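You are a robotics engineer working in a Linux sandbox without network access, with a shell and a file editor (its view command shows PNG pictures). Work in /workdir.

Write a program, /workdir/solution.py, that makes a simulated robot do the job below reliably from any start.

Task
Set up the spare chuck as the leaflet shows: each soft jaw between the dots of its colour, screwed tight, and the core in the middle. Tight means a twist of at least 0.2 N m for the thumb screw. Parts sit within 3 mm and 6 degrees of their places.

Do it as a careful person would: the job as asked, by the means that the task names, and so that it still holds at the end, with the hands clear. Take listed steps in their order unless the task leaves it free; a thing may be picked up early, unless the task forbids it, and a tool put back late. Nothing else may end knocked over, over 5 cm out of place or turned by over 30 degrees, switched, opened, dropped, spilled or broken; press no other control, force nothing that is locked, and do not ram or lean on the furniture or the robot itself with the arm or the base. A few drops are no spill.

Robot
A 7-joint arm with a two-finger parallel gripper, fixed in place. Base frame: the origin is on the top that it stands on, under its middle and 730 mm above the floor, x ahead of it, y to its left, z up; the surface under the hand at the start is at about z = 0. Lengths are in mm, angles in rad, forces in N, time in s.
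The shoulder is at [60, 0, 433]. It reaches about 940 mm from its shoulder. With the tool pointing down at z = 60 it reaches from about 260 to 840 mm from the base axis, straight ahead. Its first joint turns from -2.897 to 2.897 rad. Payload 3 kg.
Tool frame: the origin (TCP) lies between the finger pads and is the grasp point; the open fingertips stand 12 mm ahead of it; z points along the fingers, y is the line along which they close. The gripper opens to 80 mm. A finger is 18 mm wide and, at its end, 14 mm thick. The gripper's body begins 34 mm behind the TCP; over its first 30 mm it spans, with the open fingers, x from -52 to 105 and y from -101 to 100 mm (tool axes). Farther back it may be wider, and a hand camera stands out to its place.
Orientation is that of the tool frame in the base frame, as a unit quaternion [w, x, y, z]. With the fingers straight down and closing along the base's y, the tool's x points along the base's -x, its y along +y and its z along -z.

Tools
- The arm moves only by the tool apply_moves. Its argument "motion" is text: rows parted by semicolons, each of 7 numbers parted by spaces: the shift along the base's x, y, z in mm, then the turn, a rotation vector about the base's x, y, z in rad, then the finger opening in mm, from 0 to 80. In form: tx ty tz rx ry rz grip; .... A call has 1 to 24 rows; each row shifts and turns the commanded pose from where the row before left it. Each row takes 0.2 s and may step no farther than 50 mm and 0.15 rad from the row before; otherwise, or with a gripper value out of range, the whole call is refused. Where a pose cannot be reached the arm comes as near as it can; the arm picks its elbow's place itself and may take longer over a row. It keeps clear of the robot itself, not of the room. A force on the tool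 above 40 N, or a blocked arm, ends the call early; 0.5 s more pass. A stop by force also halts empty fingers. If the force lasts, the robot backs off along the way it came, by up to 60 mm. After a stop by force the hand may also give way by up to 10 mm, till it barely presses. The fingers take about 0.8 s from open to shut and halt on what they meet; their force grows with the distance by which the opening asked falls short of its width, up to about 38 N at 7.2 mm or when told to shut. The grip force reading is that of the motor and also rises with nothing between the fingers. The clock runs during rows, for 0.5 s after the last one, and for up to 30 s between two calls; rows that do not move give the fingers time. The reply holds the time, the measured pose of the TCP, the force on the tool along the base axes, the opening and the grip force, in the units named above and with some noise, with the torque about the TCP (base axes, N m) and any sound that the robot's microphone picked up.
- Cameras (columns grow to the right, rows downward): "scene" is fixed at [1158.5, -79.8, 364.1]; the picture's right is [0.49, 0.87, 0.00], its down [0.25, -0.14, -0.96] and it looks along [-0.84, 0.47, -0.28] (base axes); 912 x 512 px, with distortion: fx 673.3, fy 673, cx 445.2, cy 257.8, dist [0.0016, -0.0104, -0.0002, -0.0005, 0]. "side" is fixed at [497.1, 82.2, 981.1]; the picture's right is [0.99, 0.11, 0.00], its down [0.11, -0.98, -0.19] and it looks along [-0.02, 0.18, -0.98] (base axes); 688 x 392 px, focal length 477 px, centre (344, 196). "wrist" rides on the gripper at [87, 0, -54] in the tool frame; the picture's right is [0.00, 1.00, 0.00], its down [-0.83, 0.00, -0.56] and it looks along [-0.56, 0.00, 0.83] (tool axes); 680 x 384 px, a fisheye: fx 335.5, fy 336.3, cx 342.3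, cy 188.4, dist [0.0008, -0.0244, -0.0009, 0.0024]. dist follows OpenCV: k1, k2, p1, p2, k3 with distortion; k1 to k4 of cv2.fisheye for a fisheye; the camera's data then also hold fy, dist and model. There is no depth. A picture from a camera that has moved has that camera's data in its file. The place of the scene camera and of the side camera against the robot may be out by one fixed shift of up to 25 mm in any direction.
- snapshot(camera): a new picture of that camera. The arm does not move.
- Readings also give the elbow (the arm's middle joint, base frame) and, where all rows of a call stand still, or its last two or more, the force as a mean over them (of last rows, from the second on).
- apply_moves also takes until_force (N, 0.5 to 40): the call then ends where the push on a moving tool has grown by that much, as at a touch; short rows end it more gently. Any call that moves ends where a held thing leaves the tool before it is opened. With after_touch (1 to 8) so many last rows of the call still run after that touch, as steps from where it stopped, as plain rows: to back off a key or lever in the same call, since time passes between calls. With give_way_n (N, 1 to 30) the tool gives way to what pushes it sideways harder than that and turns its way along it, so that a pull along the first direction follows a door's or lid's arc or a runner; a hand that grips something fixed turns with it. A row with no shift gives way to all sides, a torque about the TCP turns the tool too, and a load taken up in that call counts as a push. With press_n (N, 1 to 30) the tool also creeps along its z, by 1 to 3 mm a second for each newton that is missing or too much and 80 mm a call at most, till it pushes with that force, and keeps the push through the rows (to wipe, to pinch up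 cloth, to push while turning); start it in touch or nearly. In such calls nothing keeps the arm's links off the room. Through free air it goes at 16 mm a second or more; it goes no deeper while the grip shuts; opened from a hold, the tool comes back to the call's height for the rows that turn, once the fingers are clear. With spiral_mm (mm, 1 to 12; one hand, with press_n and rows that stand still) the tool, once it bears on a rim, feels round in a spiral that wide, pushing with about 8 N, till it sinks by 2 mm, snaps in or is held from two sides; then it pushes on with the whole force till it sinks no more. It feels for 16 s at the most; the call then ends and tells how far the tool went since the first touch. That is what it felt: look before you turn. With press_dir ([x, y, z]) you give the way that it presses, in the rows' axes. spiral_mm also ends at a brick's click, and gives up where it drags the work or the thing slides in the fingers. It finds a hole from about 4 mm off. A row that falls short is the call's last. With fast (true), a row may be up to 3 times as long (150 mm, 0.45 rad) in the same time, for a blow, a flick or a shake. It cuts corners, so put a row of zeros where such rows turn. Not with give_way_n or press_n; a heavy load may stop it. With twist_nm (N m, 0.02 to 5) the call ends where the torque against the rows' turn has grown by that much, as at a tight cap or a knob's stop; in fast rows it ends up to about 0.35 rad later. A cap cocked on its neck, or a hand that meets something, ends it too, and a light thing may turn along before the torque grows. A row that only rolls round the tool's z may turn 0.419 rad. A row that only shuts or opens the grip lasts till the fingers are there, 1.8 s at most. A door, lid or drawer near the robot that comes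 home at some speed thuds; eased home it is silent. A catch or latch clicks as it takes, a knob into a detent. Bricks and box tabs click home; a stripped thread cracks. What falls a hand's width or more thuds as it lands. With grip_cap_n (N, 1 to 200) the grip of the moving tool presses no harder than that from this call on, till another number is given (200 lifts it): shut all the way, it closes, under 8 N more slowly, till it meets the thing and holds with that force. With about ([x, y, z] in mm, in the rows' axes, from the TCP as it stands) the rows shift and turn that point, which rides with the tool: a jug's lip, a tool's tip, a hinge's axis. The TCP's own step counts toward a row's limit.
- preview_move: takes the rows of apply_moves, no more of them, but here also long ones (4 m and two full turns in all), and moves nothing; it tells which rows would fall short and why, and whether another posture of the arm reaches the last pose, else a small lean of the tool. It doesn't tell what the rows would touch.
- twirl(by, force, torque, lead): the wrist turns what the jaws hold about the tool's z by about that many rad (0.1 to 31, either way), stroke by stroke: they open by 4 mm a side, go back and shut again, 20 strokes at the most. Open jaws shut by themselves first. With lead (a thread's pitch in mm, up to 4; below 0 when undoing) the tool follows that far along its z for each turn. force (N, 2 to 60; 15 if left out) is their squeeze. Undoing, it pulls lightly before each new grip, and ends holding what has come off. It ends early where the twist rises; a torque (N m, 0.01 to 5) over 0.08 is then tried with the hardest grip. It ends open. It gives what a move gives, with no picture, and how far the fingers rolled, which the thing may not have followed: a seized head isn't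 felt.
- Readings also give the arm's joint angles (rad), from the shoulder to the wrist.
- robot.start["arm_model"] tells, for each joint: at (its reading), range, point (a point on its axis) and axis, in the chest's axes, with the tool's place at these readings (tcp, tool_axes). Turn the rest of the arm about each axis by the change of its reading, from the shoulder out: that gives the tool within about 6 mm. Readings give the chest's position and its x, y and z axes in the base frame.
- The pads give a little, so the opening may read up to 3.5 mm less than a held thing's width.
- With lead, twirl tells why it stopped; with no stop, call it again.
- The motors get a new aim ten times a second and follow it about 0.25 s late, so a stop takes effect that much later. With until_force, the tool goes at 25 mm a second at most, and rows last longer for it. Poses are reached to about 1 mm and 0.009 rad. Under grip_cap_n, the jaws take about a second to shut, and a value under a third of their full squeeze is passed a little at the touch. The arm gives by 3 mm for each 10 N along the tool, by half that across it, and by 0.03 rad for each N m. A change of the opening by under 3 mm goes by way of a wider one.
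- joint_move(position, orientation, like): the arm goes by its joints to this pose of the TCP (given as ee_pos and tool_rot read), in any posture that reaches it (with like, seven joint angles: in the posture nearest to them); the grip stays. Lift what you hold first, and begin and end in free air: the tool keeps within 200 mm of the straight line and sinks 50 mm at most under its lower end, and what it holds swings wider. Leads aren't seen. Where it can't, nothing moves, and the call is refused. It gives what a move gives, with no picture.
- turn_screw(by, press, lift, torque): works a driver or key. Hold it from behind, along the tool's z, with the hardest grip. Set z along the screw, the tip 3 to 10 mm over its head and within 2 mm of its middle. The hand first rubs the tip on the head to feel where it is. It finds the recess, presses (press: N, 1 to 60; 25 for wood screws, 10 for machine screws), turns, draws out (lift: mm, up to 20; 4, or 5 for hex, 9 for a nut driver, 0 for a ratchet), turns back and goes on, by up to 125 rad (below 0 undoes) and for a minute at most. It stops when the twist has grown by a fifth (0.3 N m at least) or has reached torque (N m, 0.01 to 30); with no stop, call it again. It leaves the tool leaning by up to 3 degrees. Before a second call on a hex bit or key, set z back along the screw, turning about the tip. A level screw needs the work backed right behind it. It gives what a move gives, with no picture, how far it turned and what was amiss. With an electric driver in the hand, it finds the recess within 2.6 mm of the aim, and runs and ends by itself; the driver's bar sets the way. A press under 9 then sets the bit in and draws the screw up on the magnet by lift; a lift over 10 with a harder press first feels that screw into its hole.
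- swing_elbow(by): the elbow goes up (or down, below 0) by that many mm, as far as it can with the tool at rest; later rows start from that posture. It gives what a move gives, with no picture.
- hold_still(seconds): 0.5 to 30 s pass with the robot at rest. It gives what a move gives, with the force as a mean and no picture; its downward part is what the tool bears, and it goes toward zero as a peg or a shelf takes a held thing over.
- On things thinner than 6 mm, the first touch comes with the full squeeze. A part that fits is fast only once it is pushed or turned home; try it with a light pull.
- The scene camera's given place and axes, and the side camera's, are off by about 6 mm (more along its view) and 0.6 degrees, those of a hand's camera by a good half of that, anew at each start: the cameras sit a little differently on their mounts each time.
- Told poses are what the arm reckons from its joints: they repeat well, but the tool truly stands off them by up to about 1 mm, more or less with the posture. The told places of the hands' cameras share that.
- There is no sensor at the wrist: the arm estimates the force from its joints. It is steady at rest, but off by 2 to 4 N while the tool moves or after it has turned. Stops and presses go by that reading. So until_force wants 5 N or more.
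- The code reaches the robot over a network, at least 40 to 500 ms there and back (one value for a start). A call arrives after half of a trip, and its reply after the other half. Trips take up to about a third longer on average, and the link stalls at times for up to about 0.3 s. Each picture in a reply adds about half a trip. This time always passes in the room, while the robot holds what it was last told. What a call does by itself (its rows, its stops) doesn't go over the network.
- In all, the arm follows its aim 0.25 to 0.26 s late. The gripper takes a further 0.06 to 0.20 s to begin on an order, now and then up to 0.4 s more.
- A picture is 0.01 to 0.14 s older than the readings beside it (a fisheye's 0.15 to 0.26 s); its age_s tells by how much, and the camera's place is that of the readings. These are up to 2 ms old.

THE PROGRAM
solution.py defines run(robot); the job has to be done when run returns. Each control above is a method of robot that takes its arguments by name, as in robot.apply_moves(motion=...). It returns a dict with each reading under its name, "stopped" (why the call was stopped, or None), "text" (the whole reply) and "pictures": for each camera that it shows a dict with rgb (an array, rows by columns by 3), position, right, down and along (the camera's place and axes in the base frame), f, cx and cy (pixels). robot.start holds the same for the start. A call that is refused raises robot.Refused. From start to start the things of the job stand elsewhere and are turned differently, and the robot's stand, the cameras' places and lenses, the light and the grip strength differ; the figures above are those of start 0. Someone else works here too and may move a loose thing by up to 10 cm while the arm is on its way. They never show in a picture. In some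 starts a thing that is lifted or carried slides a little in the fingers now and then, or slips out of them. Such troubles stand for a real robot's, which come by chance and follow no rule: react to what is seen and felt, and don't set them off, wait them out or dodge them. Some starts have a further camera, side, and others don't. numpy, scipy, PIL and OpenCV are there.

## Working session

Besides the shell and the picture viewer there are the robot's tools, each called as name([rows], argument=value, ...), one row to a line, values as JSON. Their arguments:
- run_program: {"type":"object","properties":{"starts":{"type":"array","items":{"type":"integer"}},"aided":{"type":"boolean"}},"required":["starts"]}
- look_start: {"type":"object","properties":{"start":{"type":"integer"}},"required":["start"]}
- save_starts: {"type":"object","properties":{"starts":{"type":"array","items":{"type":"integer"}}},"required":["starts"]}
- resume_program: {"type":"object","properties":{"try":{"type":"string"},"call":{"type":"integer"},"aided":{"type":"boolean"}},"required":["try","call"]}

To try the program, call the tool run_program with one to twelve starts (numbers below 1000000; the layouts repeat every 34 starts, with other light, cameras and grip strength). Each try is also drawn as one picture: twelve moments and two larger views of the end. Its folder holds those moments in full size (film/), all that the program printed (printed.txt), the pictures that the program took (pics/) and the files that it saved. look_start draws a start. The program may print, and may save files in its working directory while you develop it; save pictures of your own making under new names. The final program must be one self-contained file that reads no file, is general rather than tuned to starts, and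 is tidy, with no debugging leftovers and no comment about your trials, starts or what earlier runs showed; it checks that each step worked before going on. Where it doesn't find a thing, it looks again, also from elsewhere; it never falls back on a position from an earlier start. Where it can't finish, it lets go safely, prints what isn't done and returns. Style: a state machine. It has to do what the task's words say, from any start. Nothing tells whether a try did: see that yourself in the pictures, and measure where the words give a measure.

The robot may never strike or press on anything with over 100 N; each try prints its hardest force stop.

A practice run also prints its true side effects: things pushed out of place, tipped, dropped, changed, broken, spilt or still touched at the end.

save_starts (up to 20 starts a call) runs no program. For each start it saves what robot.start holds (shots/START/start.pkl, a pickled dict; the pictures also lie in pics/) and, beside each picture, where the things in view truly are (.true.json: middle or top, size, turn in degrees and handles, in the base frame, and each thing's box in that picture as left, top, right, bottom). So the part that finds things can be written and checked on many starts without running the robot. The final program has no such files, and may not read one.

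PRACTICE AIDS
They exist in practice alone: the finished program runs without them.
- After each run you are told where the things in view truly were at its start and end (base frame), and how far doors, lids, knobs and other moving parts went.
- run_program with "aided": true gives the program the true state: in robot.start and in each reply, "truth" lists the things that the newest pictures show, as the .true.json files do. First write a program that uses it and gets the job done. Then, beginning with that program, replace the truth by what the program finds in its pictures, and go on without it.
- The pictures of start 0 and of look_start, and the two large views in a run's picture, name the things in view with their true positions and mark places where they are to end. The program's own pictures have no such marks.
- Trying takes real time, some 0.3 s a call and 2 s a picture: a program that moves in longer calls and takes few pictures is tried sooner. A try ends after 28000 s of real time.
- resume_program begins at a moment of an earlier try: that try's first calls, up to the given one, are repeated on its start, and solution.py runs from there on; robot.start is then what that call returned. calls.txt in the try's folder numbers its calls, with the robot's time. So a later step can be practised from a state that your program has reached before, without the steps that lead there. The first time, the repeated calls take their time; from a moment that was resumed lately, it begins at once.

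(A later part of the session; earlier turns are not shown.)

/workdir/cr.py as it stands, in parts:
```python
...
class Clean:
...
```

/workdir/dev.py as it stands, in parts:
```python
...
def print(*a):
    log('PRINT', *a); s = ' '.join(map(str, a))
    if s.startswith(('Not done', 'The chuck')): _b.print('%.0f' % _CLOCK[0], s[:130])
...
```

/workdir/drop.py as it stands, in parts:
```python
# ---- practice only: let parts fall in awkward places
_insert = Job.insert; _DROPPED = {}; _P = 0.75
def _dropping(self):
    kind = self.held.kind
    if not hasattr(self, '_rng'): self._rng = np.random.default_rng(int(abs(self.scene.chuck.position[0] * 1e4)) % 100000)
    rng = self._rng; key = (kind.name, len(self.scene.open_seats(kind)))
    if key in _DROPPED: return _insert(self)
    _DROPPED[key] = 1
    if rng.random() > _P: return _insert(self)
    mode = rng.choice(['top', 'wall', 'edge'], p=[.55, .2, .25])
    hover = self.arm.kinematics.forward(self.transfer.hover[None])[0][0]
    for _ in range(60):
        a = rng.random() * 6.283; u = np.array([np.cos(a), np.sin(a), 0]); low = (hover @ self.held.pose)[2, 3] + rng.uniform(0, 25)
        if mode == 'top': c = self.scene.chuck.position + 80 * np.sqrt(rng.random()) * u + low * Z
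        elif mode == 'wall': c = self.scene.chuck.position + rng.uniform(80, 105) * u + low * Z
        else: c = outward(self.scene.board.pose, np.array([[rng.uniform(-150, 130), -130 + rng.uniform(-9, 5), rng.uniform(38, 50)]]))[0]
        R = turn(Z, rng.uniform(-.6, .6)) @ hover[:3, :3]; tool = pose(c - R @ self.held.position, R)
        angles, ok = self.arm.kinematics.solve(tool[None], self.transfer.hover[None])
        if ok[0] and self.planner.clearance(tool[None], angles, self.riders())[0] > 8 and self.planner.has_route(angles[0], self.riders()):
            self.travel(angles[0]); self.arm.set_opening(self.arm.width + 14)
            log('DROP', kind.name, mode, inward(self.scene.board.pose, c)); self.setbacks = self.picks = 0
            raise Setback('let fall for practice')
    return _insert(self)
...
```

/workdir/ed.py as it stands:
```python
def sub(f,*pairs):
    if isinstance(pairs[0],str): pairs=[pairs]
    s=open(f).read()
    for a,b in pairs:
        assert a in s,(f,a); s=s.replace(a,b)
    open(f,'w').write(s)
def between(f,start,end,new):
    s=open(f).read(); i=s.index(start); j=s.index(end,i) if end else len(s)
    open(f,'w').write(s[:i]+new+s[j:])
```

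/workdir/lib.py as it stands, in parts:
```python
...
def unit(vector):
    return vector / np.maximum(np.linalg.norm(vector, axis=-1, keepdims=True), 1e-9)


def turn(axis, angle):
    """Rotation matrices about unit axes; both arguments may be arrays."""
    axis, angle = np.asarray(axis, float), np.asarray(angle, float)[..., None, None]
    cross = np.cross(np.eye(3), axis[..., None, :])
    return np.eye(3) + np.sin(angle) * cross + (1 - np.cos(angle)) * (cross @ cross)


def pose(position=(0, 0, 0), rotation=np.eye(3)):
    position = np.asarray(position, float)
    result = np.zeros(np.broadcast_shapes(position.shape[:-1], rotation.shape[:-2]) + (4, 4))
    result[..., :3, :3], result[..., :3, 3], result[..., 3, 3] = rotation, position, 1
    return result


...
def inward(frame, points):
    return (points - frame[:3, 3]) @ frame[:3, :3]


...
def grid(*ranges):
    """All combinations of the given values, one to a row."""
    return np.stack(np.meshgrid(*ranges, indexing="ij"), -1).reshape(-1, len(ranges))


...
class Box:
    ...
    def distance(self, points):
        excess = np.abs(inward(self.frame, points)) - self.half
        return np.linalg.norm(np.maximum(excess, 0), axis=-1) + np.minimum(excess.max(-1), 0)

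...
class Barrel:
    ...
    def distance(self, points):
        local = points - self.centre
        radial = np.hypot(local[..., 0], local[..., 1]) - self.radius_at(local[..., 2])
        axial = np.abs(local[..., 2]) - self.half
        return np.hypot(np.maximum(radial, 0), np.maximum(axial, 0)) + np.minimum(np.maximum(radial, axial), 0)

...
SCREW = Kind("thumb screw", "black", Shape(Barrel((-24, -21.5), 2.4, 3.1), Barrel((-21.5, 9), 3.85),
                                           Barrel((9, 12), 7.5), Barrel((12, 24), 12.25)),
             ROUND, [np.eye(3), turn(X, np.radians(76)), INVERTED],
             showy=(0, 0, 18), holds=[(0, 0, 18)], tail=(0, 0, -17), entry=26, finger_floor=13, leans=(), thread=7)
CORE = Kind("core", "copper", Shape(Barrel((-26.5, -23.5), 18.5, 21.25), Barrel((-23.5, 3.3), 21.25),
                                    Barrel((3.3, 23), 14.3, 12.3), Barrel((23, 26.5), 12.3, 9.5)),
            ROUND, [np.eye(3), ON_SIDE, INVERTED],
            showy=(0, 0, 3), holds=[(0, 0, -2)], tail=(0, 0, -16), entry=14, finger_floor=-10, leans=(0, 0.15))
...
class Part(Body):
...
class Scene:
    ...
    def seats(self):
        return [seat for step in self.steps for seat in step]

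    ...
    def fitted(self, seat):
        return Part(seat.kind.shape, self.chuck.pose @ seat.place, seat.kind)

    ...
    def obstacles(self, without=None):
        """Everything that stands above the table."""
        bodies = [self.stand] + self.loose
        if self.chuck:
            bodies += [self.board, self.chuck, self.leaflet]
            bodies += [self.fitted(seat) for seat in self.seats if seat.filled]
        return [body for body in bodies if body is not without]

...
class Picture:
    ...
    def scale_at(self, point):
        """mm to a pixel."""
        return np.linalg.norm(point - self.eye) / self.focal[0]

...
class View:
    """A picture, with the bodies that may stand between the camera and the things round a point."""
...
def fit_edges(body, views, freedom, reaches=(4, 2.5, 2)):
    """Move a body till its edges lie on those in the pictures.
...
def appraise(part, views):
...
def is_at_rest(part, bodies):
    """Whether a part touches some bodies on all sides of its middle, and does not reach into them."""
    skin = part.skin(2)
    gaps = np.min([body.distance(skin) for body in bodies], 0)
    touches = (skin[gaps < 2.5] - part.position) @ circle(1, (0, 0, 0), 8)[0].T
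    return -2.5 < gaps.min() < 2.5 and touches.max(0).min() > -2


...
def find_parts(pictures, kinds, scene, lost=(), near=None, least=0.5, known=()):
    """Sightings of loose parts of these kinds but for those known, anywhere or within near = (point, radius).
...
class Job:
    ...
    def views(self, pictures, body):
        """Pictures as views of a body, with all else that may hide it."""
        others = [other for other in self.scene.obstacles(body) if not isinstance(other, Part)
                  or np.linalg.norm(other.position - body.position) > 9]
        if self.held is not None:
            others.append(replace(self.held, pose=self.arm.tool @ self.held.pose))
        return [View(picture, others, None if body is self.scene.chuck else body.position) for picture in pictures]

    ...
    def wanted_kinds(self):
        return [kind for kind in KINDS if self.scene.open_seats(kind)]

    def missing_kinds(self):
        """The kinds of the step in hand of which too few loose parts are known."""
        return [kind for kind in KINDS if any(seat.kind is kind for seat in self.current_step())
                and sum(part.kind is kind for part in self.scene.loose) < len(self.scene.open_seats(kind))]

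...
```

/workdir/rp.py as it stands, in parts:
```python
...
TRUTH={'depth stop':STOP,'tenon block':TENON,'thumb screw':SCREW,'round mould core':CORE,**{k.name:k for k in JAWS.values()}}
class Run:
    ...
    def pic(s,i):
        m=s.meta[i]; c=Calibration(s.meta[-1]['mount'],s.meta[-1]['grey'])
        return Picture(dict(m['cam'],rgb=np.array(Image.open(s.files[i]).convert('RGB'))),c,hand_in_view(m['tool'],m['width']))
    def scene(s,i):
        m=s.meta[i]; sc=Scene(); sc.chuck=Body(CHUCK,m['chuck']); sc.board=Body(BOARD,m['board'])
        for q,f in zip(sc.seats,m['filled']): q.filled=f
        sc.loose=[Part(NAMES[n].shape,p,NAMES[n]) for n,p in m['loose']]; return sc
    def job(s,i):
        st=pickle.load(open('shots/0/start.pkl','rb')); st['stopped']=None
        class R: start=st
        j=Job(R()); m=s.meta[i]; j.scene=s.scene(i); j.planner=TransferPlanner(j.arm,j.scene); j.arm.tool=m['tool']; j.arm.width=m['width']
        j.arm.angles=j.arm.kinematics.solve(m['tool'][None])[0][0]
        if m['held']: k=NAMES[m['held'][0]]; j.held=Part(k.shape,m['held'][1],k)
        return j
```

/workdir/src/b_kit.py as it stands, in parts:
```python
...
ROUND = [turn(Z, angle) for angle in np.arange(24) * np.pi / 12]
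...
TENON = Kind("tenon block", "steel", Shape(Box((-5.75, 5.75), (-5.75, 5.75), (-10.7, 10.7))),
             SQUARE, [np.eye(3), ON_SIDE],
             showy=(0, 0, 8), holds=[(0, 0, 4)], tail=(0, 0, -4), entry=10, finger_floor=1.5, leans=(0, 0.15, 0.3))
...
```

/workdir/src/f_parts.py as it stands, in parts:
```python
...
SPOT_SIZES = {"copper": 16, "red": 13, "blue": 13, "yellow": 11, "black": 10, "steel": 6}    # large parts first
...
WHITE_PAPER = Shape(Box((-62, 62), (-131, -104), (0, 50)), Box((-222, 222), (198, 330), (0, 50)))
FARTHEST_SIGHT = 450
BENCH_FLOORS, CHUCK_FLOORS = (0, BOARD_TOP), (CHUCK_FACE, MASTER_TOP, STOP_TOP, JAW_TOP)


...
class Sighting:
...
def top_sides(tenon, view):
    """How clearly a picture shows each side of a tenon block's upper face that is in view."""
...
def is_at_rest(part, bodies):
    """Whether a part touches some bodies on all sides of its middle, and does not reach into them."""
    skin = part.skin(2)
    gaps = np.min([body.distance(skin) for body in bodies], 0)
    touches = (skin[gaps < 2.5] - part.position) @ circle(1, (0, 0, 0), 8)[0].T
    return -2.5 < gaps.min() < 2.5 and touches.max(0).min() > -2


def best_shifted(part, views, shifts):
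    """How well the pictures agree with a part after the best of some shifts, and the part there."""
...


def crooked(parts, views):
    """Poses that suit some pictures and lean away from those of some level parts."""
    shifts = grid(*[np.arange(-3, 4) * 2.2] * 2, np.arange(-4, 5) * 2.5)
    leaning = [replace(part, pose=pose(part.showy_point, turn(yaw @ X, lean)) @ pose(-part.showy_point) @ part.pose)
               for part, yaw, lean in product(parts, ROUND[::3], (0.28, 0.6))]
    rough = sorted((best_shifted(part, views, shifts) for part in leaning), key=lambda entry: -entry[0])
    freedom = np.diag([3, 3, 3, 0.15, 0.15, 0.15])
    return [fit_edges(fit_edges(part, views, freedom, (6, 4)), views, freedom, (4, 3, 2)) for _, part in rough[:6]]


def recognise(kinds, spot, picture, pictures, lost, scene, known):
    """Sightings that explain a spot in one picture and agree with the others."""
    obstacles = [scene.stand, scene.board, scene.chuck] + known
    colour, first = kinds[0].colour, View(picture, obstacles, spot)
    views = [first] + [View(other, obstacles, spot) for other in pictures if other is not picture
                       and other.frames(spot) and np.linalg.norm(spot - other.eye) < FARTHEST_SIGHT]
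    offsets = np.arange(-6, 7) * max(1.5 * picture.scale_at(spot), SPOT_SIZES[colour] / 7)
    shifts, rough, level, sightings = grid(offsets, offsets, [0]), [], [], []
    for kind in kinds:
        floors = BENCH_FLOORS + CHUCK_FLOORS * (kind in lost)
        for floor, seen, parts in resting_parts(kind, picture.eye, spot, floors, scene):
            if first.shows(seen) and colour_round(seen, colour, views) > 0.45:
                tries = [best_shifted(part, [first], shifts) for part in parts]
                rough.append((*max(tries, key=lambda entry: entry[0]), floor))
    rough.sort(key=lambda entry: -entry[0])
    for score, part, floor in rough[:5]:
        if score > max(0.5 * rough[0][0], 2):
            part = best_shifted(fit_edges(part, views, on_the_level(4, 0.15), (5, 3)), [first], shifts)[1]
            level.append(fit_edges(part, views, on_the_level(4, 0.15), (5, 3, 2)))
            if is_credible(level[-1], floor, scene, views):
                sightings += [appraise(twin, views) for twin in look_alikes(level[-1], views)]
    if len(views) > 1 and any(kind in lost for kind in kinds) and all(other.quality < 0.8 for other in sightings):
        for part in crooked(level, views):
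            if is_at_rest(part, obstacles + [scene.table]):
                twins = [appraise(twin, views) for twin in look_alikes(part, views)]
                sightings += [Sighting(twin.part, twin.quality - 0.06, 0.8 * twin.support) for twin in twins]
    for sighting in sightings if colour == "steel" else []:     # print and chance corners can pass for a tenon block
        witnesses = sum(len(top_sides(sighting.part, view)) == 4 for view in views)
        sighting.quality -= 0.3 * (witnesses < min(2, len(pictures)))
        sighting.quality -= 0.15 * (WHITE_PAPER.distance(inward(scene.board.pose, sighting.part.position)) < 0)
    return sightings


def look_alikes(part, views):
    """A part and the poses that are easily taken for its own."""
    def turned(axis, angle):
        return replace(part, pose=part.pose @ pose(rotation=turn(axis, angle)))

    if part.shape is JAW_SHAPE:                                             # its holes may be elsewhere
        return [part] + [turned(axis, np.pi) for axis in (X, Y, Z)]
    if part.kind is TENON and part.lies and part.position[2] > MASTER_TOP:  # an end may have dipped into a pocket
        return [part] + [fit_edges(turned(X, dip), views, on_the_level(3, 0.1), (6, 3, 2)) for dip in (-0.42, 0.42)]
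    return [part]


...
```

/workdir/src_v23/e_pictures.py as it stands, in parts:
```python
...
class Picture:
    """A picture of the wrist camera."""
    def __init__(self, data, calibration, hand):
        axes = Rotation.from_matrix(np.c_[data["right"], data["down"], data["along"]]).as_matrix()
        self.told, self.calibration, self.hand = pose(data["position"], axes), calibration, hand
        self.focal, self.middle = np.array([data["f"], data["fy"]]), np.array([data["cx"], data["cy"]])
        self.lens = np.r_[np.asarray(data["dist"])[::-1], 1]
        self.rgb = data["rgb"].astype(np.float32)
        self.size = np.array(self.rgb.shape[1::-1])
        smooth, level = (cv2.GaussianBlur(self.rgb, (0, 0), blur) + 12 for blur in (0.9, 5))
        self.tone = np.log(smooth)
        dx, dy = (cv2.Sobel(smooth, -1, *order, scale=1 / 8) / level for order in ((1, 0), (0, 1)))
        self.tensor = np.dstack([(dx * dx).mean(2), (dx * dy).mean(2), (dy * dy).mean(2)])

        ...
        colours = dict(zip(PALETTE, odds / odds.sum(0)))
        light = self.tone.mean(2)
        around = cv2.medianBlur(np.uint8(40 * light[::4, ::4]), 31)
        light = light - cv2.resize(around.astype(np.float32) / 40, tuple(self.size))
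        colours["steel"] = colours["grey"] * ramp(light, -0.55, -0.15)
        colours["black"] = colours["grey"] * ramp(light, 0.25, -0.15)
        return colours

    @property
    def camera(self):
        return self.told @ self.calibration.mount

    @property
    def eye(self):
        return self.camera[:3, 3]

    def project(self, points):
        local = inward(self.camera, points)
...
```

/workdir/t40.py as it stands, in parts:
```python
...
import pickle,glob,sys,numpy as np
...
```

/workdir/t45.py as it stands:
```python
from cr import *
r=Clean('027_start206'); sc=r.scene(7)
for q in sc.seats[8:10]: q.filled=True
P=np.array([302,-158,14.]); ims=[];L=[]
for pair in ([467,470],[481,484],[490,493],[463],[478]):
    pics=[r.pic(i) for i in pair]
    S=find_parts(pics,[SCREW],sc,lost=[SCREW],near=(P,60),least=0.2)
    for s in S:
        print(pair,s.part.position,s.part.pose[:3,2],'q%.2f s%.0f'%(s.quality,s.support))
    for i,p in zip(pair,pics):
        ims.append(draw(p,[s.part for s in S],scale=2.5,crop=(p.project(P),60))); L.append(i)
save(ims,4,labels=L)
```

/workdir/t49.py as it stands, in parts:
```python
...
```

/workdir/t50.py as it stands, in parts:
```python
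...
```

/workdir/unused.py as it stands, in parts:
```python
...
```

View /workdir/pics/m.png

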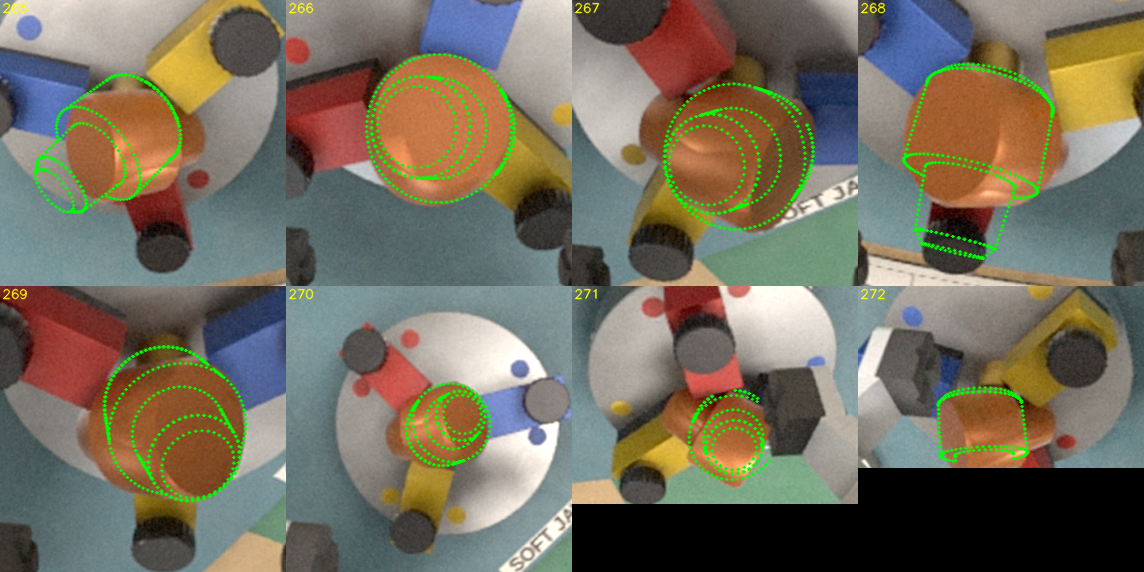

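```bash
cd /workdir; export OMP_NUM_THREADS=1 OPENBLAS_NUM_THREADS=1
cat > t51.py <<'E'
from rp import *
import lib,time
r=Run('029_start110'); P=np.array([465,293,92.])
sc=r.scene(263); sc.loose=[]
true=Part(CORE.shape,pose(P,turn(Z,np.radians(150))@turn(Y,np.radians(124))),CORE)
cr=lib.crooked
def spy(parts,views):
    out=cr(parts,views); d=lambda p:'%.0f/%.0f'%(np.linalg.norm(p.position-P),np.degrees(np.arccos(np.clip(p.pose[:3,2]@true.pose[:3,2],-1,1))))
    print('   level',[d(p) for p in parts],'->',[d(p) for p in out]); return out
lib.crooked=spy
for pair in ([265,266],[267,268],[269,270]):
    pics=[r.pic(i) for i in pair]; views=[View(p,sc.obstacles(),P) for p in pics]
    p=fit_edges(true,views,np.diag([3,3,3,.15,.15,.15]),(6,4,3,2)); s=appraise(p,views)
    print(pair,p.position,p.pose[:3,2],'q%.2f s%.0f'%(s.quality,s.support),is_at_rest(p,sc.obstacles()))
    find_parts(pics,[CORE],sc,lost=[CORE],near=(P,60),least=0.3)
E
timeout 300 python3 t51.py
```

```text
[265, 266] [464.88 292.17  92.24] [-0.75  0.39 -0.54] q0.76 s184 True
   level ['16/125', '24/90', '24/124', '21/124', '25/56'] -> ['19/156', '15/137', '22/151', '18/124', '21/112', '20/117']
   level ['16/56', '2/44', '21/56', '28/103', '27/124'] -> ['9/23', '6/18', '13/55', '12/62', '16/33', '11/52']
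[267, 268] [465.39 292.41  92.2 ] [-0.71  0.41 -0.57] q0.78 s193 True
   level ['2/45', '20/56', '20/44', '31/63', '12/124'] -> ['17/105', '17/120', '4/18', '2/38', '3/40', '2/37']
   level ['22/56', '7/76', '25/124', '29/77', '21/56'] -> ['17/155', '19/111', '13/87', '12/88', '12/87', '14/74']
[269, 270] [465.26 292.12  92.87] [-0.74  0.38 -0.56] q0.76 s195 True
   level ['21/56', '16/113', '29/71', '30/124'] -> ['13/57', '13/60', '19/61', '14/80', '17/104', '14/104']
   level ['12/56', '8/146', '19/124', '13/124'] -> ['11/57', '13/57', '14/55', '12/43', '16/141', '12/52']
```

```bash
cd /workdir; export OMP_NUM_THREADS=1 OPENBLAS_NUM_THREADS=1; rm -rf src_v24; cp -r src src_v24
python3 - <<'E'
from ed import *
f='src/e_pictures.py'
sub(f,('''        self.told, self.calibration, self.hand = pose(data["position"], axes), calibration, hand
''','''        self.data, self.told, self.calibration, self.hand = data, pose(data["position"], axes), calibration, hand
'''),
('''    @property
    def camera(self):''','''    def reduced(self, factor):
        """The same picture with fewer pixels."""
        (f, fy), (cx, cy) = self.focal / factor, (self.middle + 0.5) / factor - 0.5
        rgb = cv2.resize(self.rgb, None, fx=1 / factor, fy=1 / factor, interpolation=cv2.INTER_AREA)
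        return Picture(dict(self.data, rgb=rgb, f=f, fy=fy, cx=cx, cy=cy), self.calibration, self.hand)

    @property
    def camera(self):'''))
f='src/f_parts.py'
between(f,'def crooked(','def recognise(','''def crooked(kind, point, views):
    """The poses of a part near a point that suit some pictures best, whichever way it is turned."""
    factor = SPOT_SIZES[kind.colour] / 5
    coarse = [View(view.picture.reduced(factor), view.blockers) for view in views]
    shifts = grid(*[np.arange(-4, 5) * 1.4 * factor] * 3)
    rough = [best_shifted(Part(kind.shape, pose(point - rotation @ kind.showy, rotation), kind), coarse, shifts)
             for rotation in TUMBLES[:150 if kind.is_round else None]]
    freedom = np.diag([3, 3, 3, 0.15, 0.15, 0.15])
    parts = [fit_edges(part, coarse, freedom) for _, part in sorted(rough, key=lambda entry: -entry[0])[:8]]
    return [fit_edges(part, views, freedom, (5, 3, 2, 2)) for part in parts]


''')
sub(f,'FARTHEST_SIGHT = 450\n','FARTHEST_SIGHT = 450\nTUMBLES = Rotation.random(400, random_state=0).as_matrix()      # turns of all kinds\n')
between(f,'    if len(views) > 1 and any(kind in lost','            if is_at_rest(','''    best = max((appraise(part, views) for part in level), key=lambda sighting: sighting.support, default=None)
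    if best and len(views) > 1 and best.part.kind in lost and all(other.quality < 0.75 for other in sightings):
        for part in crooked(best.part.kind, best.part.showy_point, views):
''')
E
./build.sh
cat > t52.py <<'E'
"""replay the inspect pairs of some runs against the truth"""
from rp import *
import sys,time
from multiprocessing import Pool
def cases(run):
    r=Run(run); L=open(r.run+'/log.txt').read().split('\n'); snaps=[]; out=[]
    for i in range(1,len(r.meta)):
        a,b=r.meta[i-1],r.meta[i]
        if a['tag']==b['tag'] and a['tag'] in('search','set_down','drag'):
            ca,cb=a['cam'],b['cam']; pa=np.array(ca['position'])+190*np.array(ca['along']); pb=np.array(cb['position'])+190*np.array(cb['along'])
            if np.linalg.norm(pa-pb)<8: out.append((run,i,(pa+pb)/2))
    return out
def one(c):
    run,i,P=c; r=Run(run); j=r.job(i); sc=j.scene; pics=[r.pic(i-1),r.pic(i)]; t0=time.time()
    known=[p for p in sc.loose if np.linalg.norm(p.position-P)>40]
    S=find_parts(pics,j.wanted_kinds(),sc,lost=j.missing_kinds(),near=(P,130),least=0.54,known=known)
    T=[t for k in (i-1,i) for t in r.meta[k]['truth'] if t['name'] in TRUTH]; o=[]
    for s in S:
        t=min([t for t in T if TRUTH[t['name']] is s.part.kind],key=lambda t:np.linalg.norm(t['centre']-s.part.position),default=None)
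        tilt=np.degrees(np.arccos(np.clip(s.part.pose[2,2],-1,1))); d=np.linalg.norm(t['centre']-s.part.position) if t else 99
        dt=abs(tilt-t['tilt']) if t else 99
        if s.part.kind is TENON and t: dt=min(dt,abs(180-tilt-t['tilt']))
        crooked=min(abs(tilt-a) for a in (0,76,90,180))>.01
        if d>2.5 or dt>7 or crooked: o.append('%s %s%s d%.1f tilt%.0f/%.0f q%.2f'%('BAD' if d>2.5 or dt>7 else 'ok',s.part.kind.name[:8],'*'*int(crooked),d,tilt,t['tilt'] if t else -1,s.quality))
    for t in T[:len(r.meta[i-1]['truth'])]:
        if np.linalg.norm(t['centre']-P)<30 and TRUTH[t['name']] in j.missing_kinds() and not any(np.linalg.norm(t['centre']-p.position)<12 for p in [s.part for s in S]+[sc.fitted(q) for q in sc.seats if q.filled]): o.append('MISS %s t%.0f'%(t['name'],t['tilt'])); break
    return run,i,o,time.time()-t0
if __name__=='__main__':
    C=[c for pat in sys.argv[1:] for run in sorted(glob.glob(f'runs/{pat}*')) for c in cases(run[5:])]
    R=Pool(2).map(one,C,1); print(len(R),'cpu mean %.1f max %.1f'%(np.mean([r[3] for r in R]),max(r[3] for r in R)))
    for r in R:
        if r[2]: print(r[0][9:],r[1],'; '.join(r[2]))
E
timeout 100 python3 t50.py; timeout 100 python3 t45.py | head -3; timeout 370 python3 t52.py 028 029
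```

```text
[True, True, True, True, True, True, True, True, True, True, False]
[264, 265, 266, 267, 268, 269, 270, 271, 272, 273, 274, 285]
[265, 266] [(array([465., 292.,  92.]), 124, 'q0.73 s158')] 2.4
[267, 268] [(array([465., 292.,  92.]), 125, 'q0.72 s154')] 2.6
[269, 270] [(array([465., 291.,  92.]), 126, 'q0.71 s157')] 3.5
[271, 272] [(array([473., 294., 101.]), 52, 'q0.45 s40')] 3.3
[467, 470] [ 301.4  -156.1    16.94] [-0.46 -0.86  0.24] q0.55 s46
[467, 470] [ 283.38 -182.57   33.  ] [0. 0. 1.] q0.26 s-19
[481, 484] [ 301.11 -157.54   13.59] [-0.46 -0.77  0.45] q0.63 s61
```

```bash
cd /workdir; export OMP_NUM_THREADS=1 OPENBLAS_NUM_THREADS=1
cat > t53.py <<'E'
from cr import *
import lib
r=Clean('027_start206'); sc=r.scene(7)
for q in sc.seats[8:10]: q.filled=True
P=np.array([301.5,-157.4,13.4]); A=unit(np.array([-.46,-.78,.43]))
cr=lib.crooked
def spy(*a):
    out=cr(*a); d=lambda p:'%.0f/%.0f'%(np.linalg.norm(p.position-P),np.degrees(np.arccos(np.clip(p.pose[:3,2]@A,-1,1))))
    print('   ',[(d(p),'%.2f'%appraise(p,a[-1]).quality,bool(is_at_rest(p,sc.obstacles()+[sc.table]))) for p in out]); return out
lib.crooked=spy
for pair in ([467,470],[481,484],[490,493]):
    S=find_parts([r.pic(i) for i in pair],[SCREW],sc,lost=[SCREW],near=(P,60),least=0.5)
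    for s in S: print(pair,s.part.position,s.part.pose[:3,2],'q%.2f s%.0f'%(s.quality,s.support))
E
timeout 100 python3 t53.py
```

```text
    [('20/107', '0.50', False), ('25/108', '0.51', True), ('21/84', '0.48', True), ('28/132', '0.44', False), ('9/49', '0.44', False), ('29/146', '0.41', False), ('29/137', '0.46', True), ('2/3', '0.71', False)]
    [('20/107', '0.50', False), ('25/108', '0.51', True), ('21/84', '0.48', True), ('28/132', '0.44', False), ('14/53', '0.40', False), ('29/146', '0.41', False), ('29/137', '0.46', True), ('2/3', '0.72', False)]
[467, 470] [ 301.4  -156.1    16.94] [-0.46 -0.86  0.24] q0.55 s46
    [('30/118', '0.33', False), ('29/105', '0.26', False), ('3/154', '0.31', False), ('19/63', '0.30', False), ('6/27', '0.42', False), ('13/146', '0.30', True), ('10/149', '0.26', False), ('12/119', '0.28', False)]
    [('20/105', '0.42', False), ('0/1', '0.69', True), ('20/91', '0.38', False), ('4/13', '0.40', False), ('16/51', '0.40', False), ('17/52', '0.40', False), ('20/72', '0.39', False), ('23/72', '0.42', False)]
[481, 484] [ 301.11 -157.54   13.59] [-0.46 -0.77  0.45] q0.63 s61
    [('34/143', '0.48', True), ('37/147', '0.48', False), ('36/145', '0.46', False), ('26/134', '0.45', False), ('37/158', '0.45', False), ('34/143', '0.44', False), ('36/153', '0.44', False), ('32/119', '0.43', False)]
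    [('34/147', '0.47', False), ('36/144', '0.45', False), ('37/147', '0.48', False), ('27/136', '0.43', False), ('36/156', '0.46', False), ('37/158', '0.45', False), ('34/148', '0.44', False), ('34/123', '0.43', False)]
```

```bash
cd /workdir; export OMP_NUM_THREADS=1 OPENBLAS_NUM_THREADS=1
python3 - <<'E'
from ed import *
f='src/f_parts.py'
between(f,'def crooked(','def recognise(','''def best_fits(parts, views):
    """The few of some parts that suit some pictures best, fitted to them with all freedom."""
    shifts = grid(*[np.arange(-4, 5) * 3.5 * views[0].picture.scale_at(parts[0].position)] * 3)
    rough = sorted((best_shifted(part, views, shifts) for part in parts), key=lambda entry: -entry[0])
    return [fit_edges(part, views, ALL_FREEDOM, (6, 4)) for _, part in rough[:6]]


def crooked(level, views):
    """Poses that suit some pictures: leaning away from some level ones or, for a large part, turned any way."""
    def turned(part, rotation):
        return replace(part, pose=pose(part.showy_point, rotation) @ pose(-part.showy_point) @ part.pose)

    leans = [turn(yaw @ X, angle) for yaw, angle in product(ROUND[::3], (0.28, 0.6))]
    parts = best_fits([turned(part, lean) for part, lean in product(level, leans)], views)
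    if SPOT_SIZES[parts[0].kind.colour] > 10:
        coarse = [View(view.picture.reduced(2.8), view.blockers) for view in views]
        parts += best_fits([turned(parts[0], tumble) for tumble in TUMBLES], coarse)
    return [fit_edges(part, views, ALL_FREEDOM, (5, 3, 2)) for part in parts]


''')
sub(f,'TUMBLES = Rotation.random(400, random_state=0).as_matrix()      # turns of all kinds\n','TUMBLES = Rotation.random(300, random_state=0).as_matrix()      # turns spread over all that there are\nALL_FREEDOM = np.diag([3, 3, 3, 0.15, 0.15, 0.15])\n')
between(f,'    best = max((appraise(part, views) for part in level)','            if is_at_rest(','''    if len(views) > 1 and level and level[0].kind in lost and all(other.quality < 0.75 for other in sightings):
        for part in crooked(level, views):
''')
sub(f,('skin[gaps < 2.5]','skin[gaps < 3]'),('-2.5 < gaps.min() < 2.5 and','abs(gaps.min()) < 3 and'))
E
./build.sh; timeout 100 python3 t50.py | tail -4; timeout 100 python3 t45.py | head -3; (timeout 1500 python3 t52.py 028 029 > o1.txt 2>&1 &) ; sleep 480; cat o1.txt
```

```text
[265, 266] [(array([465., 292.,  92.]), 125, 'q0.74 s163')] 19.1
[267, 268] [(array([465., 292.,  92.]), 125, 'q0.73 s155')] 10.1
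[269, 270] [(array([465., 292.,  93.]), 124, 'q0.70 s159')] 8.3
[271, 272] [(array([473., 294., 102.]), 50, 'q0.46 s41')] 12.0
[467, 470] [ 301.13 -157.34   13.12] [-0.45 -0.78  0.43] q0.68 s67
[481, 484] [ 301.11 -157.55   13.68] [-0.45 -0.77  0.45] q0.65 s66
[490, 493] [ 301.88 -157.05   13.  ] [-0.46 -0.78  0.43] q0.72 s63
176 cpu mean 5.2 max 19.2
102 153 ok thumb sc* d1.9 tilt21/25 q0.73
103 54 BAD tenon bl* d117.4 tilt100/180 q0.54; BAD tenon bl* d119.9 tilt36/180 q0.74
103 65 ok red soft* d0.8 tilt11/11 q0.81
103 166 BAD core d4.7 tilt0/16 q0.58
105 50 ok red soft* d0.5 tilt161/161 q0.90
105 58 ok yellow s* d0.3 tilt165/165 q0.90
106 40 BAD tenon bl* d69.9 tilt107/0 q0.55
106 53 MISS tenon block t0
106 90 MISS tenon block t90
106 100 BAD tenon bl* d25.4 tilt100/90 q0.72
106 113 BAD tenon bl* d29.3 tilt98/90 q0.56
106 133 ok tenon bl* d0.4 tilt89/90 q0.67
108 41 BAD tenon bl* d139.4 tilt87/90 q0.57
109 237 BAD thumb sc d4.4 tilt76/89 q0.56
109 259 ok thumb sc* d1.0 tilt88/89 q0.65
110 112 ok red soft* d0.8 tilt12/12 q0.84
110 143 ok blue sof* d1.2 tilt25/26 q0.87
110 198 ok thumb sc* d1.2 tilt64/64 q0.62
110 233 ok thumb sc* d1.0 tilt68/67 q0.69
110 289 MISS depth stop t0
```

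```bash
cd /workdir; export OMP_NUM_THREADS=1 OPENBLAS_NUM_THREADS=1
python3 - <<'E'
from ed import *
f='src/f_parts.py'
between(f,'    if len(views) > 1 and level and level[0].kind in lost','def look_alikes','''    if colour == "steel":       # print and chance corners can pass for a tenon block
        for sighting in sightings:
            witnesses = sum(len(top_sides(sighting.part, view)) == 4 for view in views)
            sighting.quality -= 0.3 * (witnesses < min(2, len(pictures)))
            sighting.quality -= 0.15 * (WHITE_PAPER.distance(inward(scene.board.pose, sighting.part.position)) < 0)
    elif len(views) > 1 and level and level[0].kind in lost and all(other.quality < 0.75 for other in sightings):
        leaning = [part for part in crooked(level, views) if is_at_rest(part, obstacles + [scene.table])]
        twins = [appraise(twin, views) for part in leaning for twin in look_alikes(part, views)]
        sightings += [Sighting(twin.part, twin.quality - 0.06, 0.8 * twin.support) for twin in twins]
    return sightings


''')
sub(f,'''    """Sightings that explain a spot in one picture and agree with the others."""''','''    """Sightings that explain a spot in one picture and agree with the others.

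    A lost part may lean on something, if that fits clearly better than any level pose.
    """''')
sub(f,('''def best_fits(parts, views):''','''def best_fits(parts, views):'''))
E
sed -i 's/p=\[.55, .2, .25\]/p=[.75, .17, .08]/; s/_P = 0.75/_P = 0.7/' drop.py
./build.sh; awk 'length>120{print FILENAME": "FNR}' src/*.py; python3 unused.py; timeout 100 python3 t45.py | head -3; ./build.sh dev.py drop.py
```

```text
unused find_chuck 1892
unused survey 1921
unused set_down 2062
unused check_seat 2073
unused tighten 2082
unused recover 2115
unused take_stock 2132
unused final_check 2144
unused park 2148
local edges eye
[467, 470] [ 301.13 -157.34   13.12] [-0.45 -0.78  0.43] q0.68 s67
[481, 484] [ 301.11 -157.55   13.68] [-0.45 -0.77  0.45] q0.65 s66
[490, 493] [ 301.88 -157.05   13.  ] [-0.46 -0.78  0.43] q0.72 s63
```

run_program(starts=[106,111,116,121,127,133], aided=true)

```text
start 106: the program ran to its end; ended at 2269 s after 885 calls; force stops 0; side effects: none; picture: runs/031_start106/film.png
truly, at the start (base frame, mm): depth stop middle [798.0, 389.0, 28.0], turned 108.0 degrees; tenon block middle [373.0, 354.0, 19.0], turned -65.0 degrees; red soft jaw middle [235.0, 348.0, 20.0], turned 90.0 degrees; tenon block middle [489.0, 416.0, 19.0], turned 53.0 degrees; yellow soft jaw middle [99.0, 332.0, 20.0], turned 143.0 degrees; tenon block middle [73.0, 227.0, 19.0], turned -169.0 degrees; blue soft jaw middle [295.0, 335.0, 20.0], turned 31.0 degrees; round mould core middle [740.0, 370.0, 35.0], turned 0.0 degrees; thumb screw middle [640.0, 250.0, 33.0], turned 0.0 degrees; thumb screw middle [705.0, 250.0, 33.0], turned 0.0 degrees; thumb screw middle [770.0, 250.0, 33.0], turned 0.0 degrees; spare chuck middle [470.0, 290.0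, 35.0], turned 0.0 degrees; chuck kit board middle [470.0, 320.0, 21.0], turned 0.0 degrees
truly, at the end (base frame, mm): depth stop middle [471.0, 290.0, 52.0], turned 137.0 degrees; tenon block middle [439.0, 271.0, 63.0], turned 119.0 degrees; red soft jaw middle [471.0, 339.0, 74.0], turned 90.0 degrees; tenon block middle [503.0, 271.0, 63.0], turned 150.0 degrees; yellow soft jaw middle [428.0, 265.0, 74.0], turned -151.0 degrees; blue soft jaw middle [514.0, 265.0, 74.0], turned -31.0 degrees; round mould core middle [472.0, 290.0, 98.0], turned -79.0 degrees; thumb screw middle [472.0, 350.0, 77.0], turned 35.0 degrees; thumb screw middle [418.0, 259.0, 77.0], turned 62.0 degrees; thumb screw middle [523.0, 258.0, 77.0], turned -54.0 degrees; spare chuck middle [471.0, 289.0, 35.0], turned -1.0 degrees; chuck kit board middle [470.0, 320.0, 21.0], turned 0.0 degrees; chuck leaflet middle [470.0, 593.0, 133.0], turned 0.0 degrees
2269 The chuck is set up.

start 111: the program ran to its end; ended at 2369 s after 1249 calls; force stops 0; side effects: none; picture: runs/031_start111/film.png
truly, at the start (base frame, mm): depth stop middle [560.0, 446.0, 28.0], turned -178.0 degrees; tenon block middle [230.0, 139.0, 6.0], turned 139.0 degrees; red soft jaw middle [235.0, 348.0, 20.0], turned 90.0 degrees; tenon block middle [303.0, 444.0, 19.0], turned -64.0 degrees; yellow soft jaw middle [76.0, 360.0, 20.0], turned -91.0 degrees; tenon block middle [273.0, 263.0, 19.0], turned 115.0 degrees; blue soft jaw middle [318.0, 336.0, 20.0], turned -39.0 degrees; round mould core middle [740.0, 370.0, 35.0], turned 0.0 degrees; thumb screw middle [640.0, 250.0, 33.0], turned 0.0 degrees; thumb screw middle [705.0, 250.0, 33.0], turned 0.0 degrees; thumb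 screw middle [770.0, 250.0, 33.0], turned 0.0 degrees; spare chuck middle [470.0, 290.0, 35.0], turned 0.0 degrees; chuck kit board middle [470.0, 320.0, 21.0], turned 0.0 degrees
truly, at the end (base frame, mm): depth stop middle [470.0, 289.0, 52.0], turned -92.0 degrees; tenon block middle [502.0, 271.0, 63.0], turned -120.0 degrees; red soft jaw middle [470.0, 339.0, 74.0], turned 90.0 degrees; tenon block middle [470.0, 326.0, 63.0], turned -90.0 degrees; yellow soft jaw middle [428.0, 266.0, 74.0], turned -150.0 degrees; tenon block middle [438.0, 271.0, 63.0], turned -150.0 degrees; blue soft jaw middle [513.0, 265.0, 74.0], turned -30.0 degrees; round mould core middle [740.0, 370.0, 35.0], turned 0.0 degrees; thumb screw middle [523.0, 259.0, 77.0], turned -89.0 degrees; thumb screw middle [470.0, 351.0, 77.0], turned -67.0 degrees; thumb screw middle [475.0, 306.0, 71.0], turned -76.0 degrees; spare chuck middle [470.0, 290.0, 35.0], turned 0.0 degrees; chuck kit board middle [470.0, 320.0, 21.0], turned 0.0 degrees; chuck leaflet middle [470.0, 593.0, 133.0], turned 0.0 degrees
2369 Not done: thumb screw at yellow, core

start 116: the program ran to its end; ended at 1848 s after 834 calls; force stops 0; side effects: none; picture: runs/031_start116/film.png
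truly, at the start (base frame, mm): depth stop middle [407.0, 426.0, 28.0], turned 138.0 degrees; tenon block middle [602.0, 388.0, 19.0], turned -104.0 degrees; red soft jaw middle [235.0, 348.0, 20.0], turned 90.0 degrees; tenon block middle [248.0, 436.0, 19.0], turned 25.0 degrees; yellow soft jaw middle [72.0, 350.0, 20.0], turned -165.0 degrees; tenon block middle [129.0, 275.0, 19.0], turned 107.0 degrees; blue soft jaw middle [293.0, 343.0, 20.0], turned -114.0 degrees; round mould core middle [740.0, 370.0, 35.0], turned 0.0 degrees; thumb screw middle [640.0, 250.0, 33.0], turned 0.0 degrees; thumb screw middle [710.0, 232.0, 33.0], turned -178.0 degrees; thumb screw middle [770.0, 250.0, 33.0], turned 0.0 degrees; chuck leaflet middle [482.0, 603.0, 133.0], turned 0.0 degrees; spare chuck middle [470.0, 290.0, 35.0], turned 0.0 degrees; chuck kit board middle [470.0, 320.0, 21.0], turned 0.0 degrees
truly, at the end (base frame, mm): depth stop middle [470.0, 289.0, 52.0], turned 100.0 degrees; tenon block middle [438.0, 271.0, 63.0], turned -60.0 degrees; red soft jaw middle [471.0, 338.0, 74.0], turned 90.0 degrees; tenon block middle [502.0, 270.0, 63.0], turned 60.0 degrees; yellow soft jaw middle [427.0, 265.0, 74.0], turned -150.0 degrees; tenon block middle [471.0, 327.0, 63.0], turned 0.0 degrees; blue soft jaw middle [513.0, 264.0, 74.0], turned -29.0 degrees; round mould core middle [469.0, 289.0, 98.0], turned -49.0 degrees; thumb screw middle [523.0, 259.0, 77.0], turned 35.0 degrees; thumb screw middle [470.0, 350.0, 77.0], turned 24.0 degrees; thumb screw middle [417.0, 259.0, 77.0], turned -5.0 degrees; spare chuck middle [470.0, 289.0, 35.0], turned 0.0 degrees; chuck kit board middle [470.0, 320.0, 21.0], turned 0.0 degrees; chuck leaflet middle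 [482.0, 603.0, 133.0], turned 0.0 degrees
1848 The chuck is set up.

start 121: the program ran to its end; ended at 2299 s after 1177 calls; force stops 0; side effects: none; picture: runs/031_start121/film.png
truly, at the start (base frame, mm): depth stop middle [336.0, -131.0, 28.0], turned -52.0 degrees; tenon block middle [449.0, 186.0, 19.0], turned -79.0 degrees; red soft jaw middle [633.0, 144.0, 20.0], turned -57.0 degrees; tenon block middle [492.0, -86.0, 19.0], turned -67.0 degrees; yellow soft jaw middle [748.0, 251.0, 20.0], turned 175.0 degrees; tenon block middle [578.0, -13.0, 19.0], turned -74.0 degrees; blue soft jaw middle [582.0, 103.0, 20.0], turned 118.0 degrees; round mould core middle [304.0, -219.0, 35.0], turned -135.0 degrees; thumb screw middle [290.0, -64.0, 33.0], turned -135.0 degrees; thumb screw middle [244.0, -110.0, 33.0], turned -135.0 degrees; thumb screw middle [198.0, -156.0, 33.0], turned -135.0 degrees; spare chuck middle [438.0, 28.0, 35.0], turned -135.0 degrees; chuck kit board middle [460.0, 7.0, 21.0], turned -135.0 degrees
truly, at the end (base frame, mm): depth stop middle [438.0, 28.0, 52.0], turned -116.0 degrees; tenon block middle [464.0, 2.0, 63.0], turned -46.0 degrees; red soft jaw middle [472.0, -7.0, 74.0], turned -46.0 degrees; tenon block middle [448.0, 63.0, 63.0], turned -105.0 degrees; yellow soft jaw middle [452.0, 75.0, 74.0], turned 75.0 degrees; tenon block middle [402.0, 18.0, 63.0], turned 16.0 degrees; blue soft jaw middle [390.0, 15.0, 74.0], turned -165.0 degrees; round mould core middle [439.0, 28.0, 98.0], turned -120.0 degrees; thumb screw middle [454.0, 87.0, 77.0], turned -34.0 degrees; thumb screw middle [481.0, -15.0, 77.0], turned 87.0 degrees; thumb screw middle [379.0, 12.0, 77.0], turned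 40.0 degrees; spare chuck middle [438.0, 28.0, 35.0], turned -135.0 degrees; chuck kit board middle [460.0, 7.0, 21.0], turned -135.0 degrees; chuck leaflet middle [652.0, -186.0, 133.0], turned -135.0 degrees
2299 The chuck is set up.

start 127: the program ran to its end; ended at 2544 s after 1077 calls; force stops 0; side effects: none; picture: runs/031_start127/film.png
truly, at the start (base frame, mm): depth stop middle [354.0, -174.0, 28.0], turned -107.0 degrees; tenon block middle [648.0, 0.0, 19.0], turned 31.0 degrees; red soft jaw middle [650.0, 163.0, 20.0], turned -152.0 degrees; tenon block middle [552.0, 167.0, 19.0], turned 80.0 degrees; yellow soft jaw middle [692.0, 199.0, 20.0], turned -45.0 degrees; tenon block middle [748.0, 237.0, 19.0], turned -4.0 degrees; blue soft jaw middle [583.0, 72.0, 20.0], turned 79.0 degrees; round mould core middle [304.0, -219.0, 35.0], turned -135.0 degrees; thumb screw middle [290.0, -64.0, 33.0], turned -135.0 degrees; thumb screw middle [244.0, -110.0, 33.0], turned -135.0 degrees; thumb screw middle [198.0, -156.0, 33.0], turned -135.0 degrees; chuck leaflet middle [652.0, -186.0, 133.0], turned -135.0 degrees; spare chuck middle [438.0, 28.0, 35.0], turned -135.0 degrees; chuck kit board middle [460.0, 7.0, 21.0], turned -135.0 degrees
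truly, at the end (base frame, mm): depth stop middle [438.0, 28.0, 52.0], turned -59.0 degrees; tenon block middle [448.0, 64.0, 63.0], turned 165.0 degrees; red soft jaw middle [474.0, -7.0, 74.0], turned -45.0 degrees; tenon block middle [464.0, 2.0, 63.0], turned 135.0 degrees; yellow soft jaw middle [451.0, 76.0, 74.0], turned 75.0 degrees; tenon block middle [403.0, 18.0, 63.0], turned -165.0 degrees; blue soft jaw middle [391.0, 16.0, 74.0], turned -166.0 degrees; round mould core middle [438.0, 28.0, 98.0], turned 39.0 degrees; thumb screw middle [379.0, 12.0, 77.0], turned 111.0 degrees; thumb screw middle [481.0, -15.0, 77.0], turned 146.0 degrees; thumb screw middle [454.0, 87.0, 77.0], turned 102.0 degrees; spare chuck middle [438.0, 28.0, 35.0], turned -135.0 degrees; chuck kit board middle [460.0, 7.0, 21.0], turned -135.0 degrees; chuck leaflet middle [652.0, -186.0, 133.0], turned -135.0 degrees
2543 The chuck is set up.

start 133: the program ran to its end; ended at 2079 s after 926 calls; force stops 0; side effects: none; picture: runs/031_start133/film.png
truly, at the start (base frame, mm): depth stop middle [556.0, 310.0, 28.0], turned -142.0 degrees; tenon block middle [402.0, 86.0, 19.0], turned -171.0 degrees; red soft jaw middle [331.0, 241.0, 20.0], turned -156.0 degrees; tenon block middle [483.0, 326.0, 19.0], turned -14.0 degrees; yellow soft jaw middle [248.0, 236.0, 20.0], turned 23.0 degrees; tenon block middle [332.0, 133.0, 19.0], turned -6.0 degrees; blue soft jaw middle [400.0, 248.0, 20.0], turned 90.0 degrees; round mould core middle [840.0, 270.0, 35.0], turned 0.0 degrees; thumb screw middle [740.0, 150.0, 33.0], turned 0.0 degrees; thumb screw middle [805.0, 150.0, 33.0], turned 0.0 degrees; thumb screw middle [860.0, 132.0,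 33.0], turned -169.0 degrees; chuck leaflet middle [570.0, 492.0, 133.0], turned 0.0 degrees
truly, at the end (base frame, mm): depth stop middle [569.0, 189.0, 52.0], turned -86.0 degrees; tenon block middle [570.0, 226.0, 63.0], turned -90.0 degrees; red soft jaw middle [570.0, 238.0, 74.0], turned 90.0 degrees; tenon block middle [602.0, 171.0, 63.0], turned 150.0 degrees; yellow soft jaw middle [527.0, 164.0, 74.0], turned -151.0 degrees; tenon block middle [538.0, 171.0, 63.0], turned -60.0 degrees; blue soft jaw middle [613.0, 164.0, 74.0], turned -30.0 degrees; round mould core middle [569.0, 190.0, 98.0], turned 135.0 degrees; thumb screw middle [517.0, 159.0, 77.0], turned -103.0 degrees; thumb screw middle [570.0, 250.0, 77.0], turned -66.0 degrees; thumb screw middle [622.0, 159.0, 77.0], turned -77.0 degrees; spare chuck middle [570.0, 189.0, 35.0], turned 0.0 degrees; chuck kit board middle [570.0, 220.0, 21.0], turned 0.0 degrees; chuck leaflet middle [570.0, 492.0, 133.0], turned 0.0 degrees
2079 The chuck is set up.
```

```bash
cd /workdir; export OMP_NUM_THREADS=1 OPENBLAS_NUM_THREADS=1; timeout 200 python3 t48.py 031 x; grep -c " DROP " runs/031*/log.txt | tr '\n' ' '; python3 t49.py 031; timeout 100 python3 t40.py 031 | cut -c1-200; awk '/DROP thumb/{n=NR} {a[NR]=$0} END{for(i=n;i<=NR;i++) if(a[i]~/PRINT|note|plan/) print substr(a[i],1,150)}' runs/031_start111/log.txt | head -12
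```

```text
031_start106
   111 depth stop top z106 [ 24 -24  82] r35 t0 #15+19 !has slid in fingers !insert: does not gox2 !has slid in fingers !insert: does not go !insert: did not go SET ok
   2088 core top z150 [ 1 -4 93] r4 t90 #142+17 SET !has slid in fingers ok
031_start111
   287 tenon top z113 [  22 -113   14] r116 t90 #38+17 !insert: a move was ok
   845 red jaw wall z147 [ -67 -159   12] r173 t180 #105+16 !pick: fingers are 0 ok
   1658 screw top z166 [  4  54 125] r54 t0 #174+11 !has slid in fingers !insert: at blue does ok
   1953 screw top z152 [ 5 17 71] r17 t122 #190+56 !approach: is not seen !search: no is to !Not done: at yellow,
031_start116
   1724 core wall z173 [-267   66   30] r275 t90 #135+12 !insert: does not go !has slid in fingers ok
031_start121
   78 depth stop top z122 [71  9 68] r72 t0 #15+16 !pick: lifting was stopped: !has slid in fingers ok
   369 tenon top z110 [-49 -22  73] r54 t0 #50+16 !approach: is not seen ok
   1580 screw top z166 [  2  56 125] r56 t0 #175+17 !insert: at yellow does !has slid in fingers !insert: at yellow does !has slid in fingers !insert: at yellow doesx5 ok
031_start127
   93 depth stop top z126 [102  23  21] r105 t90 #15+13 !approach: is not seen ok
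   1554 screw wall z156 [-104 -121   16] r160 t73 #142+10 !insert: at blue does ok
   2285 core top z171 [-12   7 101] r14 t68 #178+25 !has slid in fingers !insert: cannot be put SET !has slid in fingers SET !has slid in fingers ok
031_start133
   81 depth stop wall z126 [-54 156  21] r165 t90 #15+41 SETx4 ok
runs/031_start106/log.txt:6 runs/031_start111/log.txt:6 runs/031_start116/log.txt:9 runs/031_start121/log.txt:9 runs/031_start127/log.txt:9 runs/031_start133/log.txt:8 runs/031_start106
797 plan yellow soft jaw [468 242 59] up 1 pitch 0 place 0 None rise 0 open 0 $0 cpu 9
      [' [430 223 84 ] F [2 2 4] Tz -0 w 0 0 '] ['836 note yello [448 229 60.] up1 q0']
runs/031_start111
runs/031_start116
runs/031_start121
runs/031_start127
801 plan yellow soft jaw [357 -31 19] up 1 pitch 20 place 20 None rise 0 open 0 $1 cpu 16
      [' [362 -75 49] F [-1 -0 -2] Tz 0 w 0 0 '] ['845 note yello [363 -47 21.] up-0 q0']
878 plan yellow soft jaw [362 -47 20 ] up -0 pitch -20 place 20 None rise 0 open 0 $1 cpu 15
      [' [391 -79 48] F [1 -1 1] Tz 0 w 0 0 '] ['928 note yello [370 -58 21.] up-0 q0']
runs/031_start133
1629 plan thumb screw [632 259 16] up 0 pitch 20 place 20 None rise 0 open 0 $1 cpu 5
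      [' [654 313 33] F [-0 -1 -0] Tz 0 w 0 0 '] ['1661 note thumb [634 260 17.] up0 q0']
1953 PRINT insert: let fall for practice
2026   note thumb [449. 323.  66.] up0.1 q0.54
2026   plan thumb screw [448.59 322.82  65.59] up 0.06 pitch 0 place 0 None rise 0.0 open 0 $0.3 cpu 12.4
2052 PRINT approach: the thumb screw is not seen where it was
2365 PRINT search: no thumb screw is to be found
2369 PRINT Not done: thumb screw at yellow, core
```

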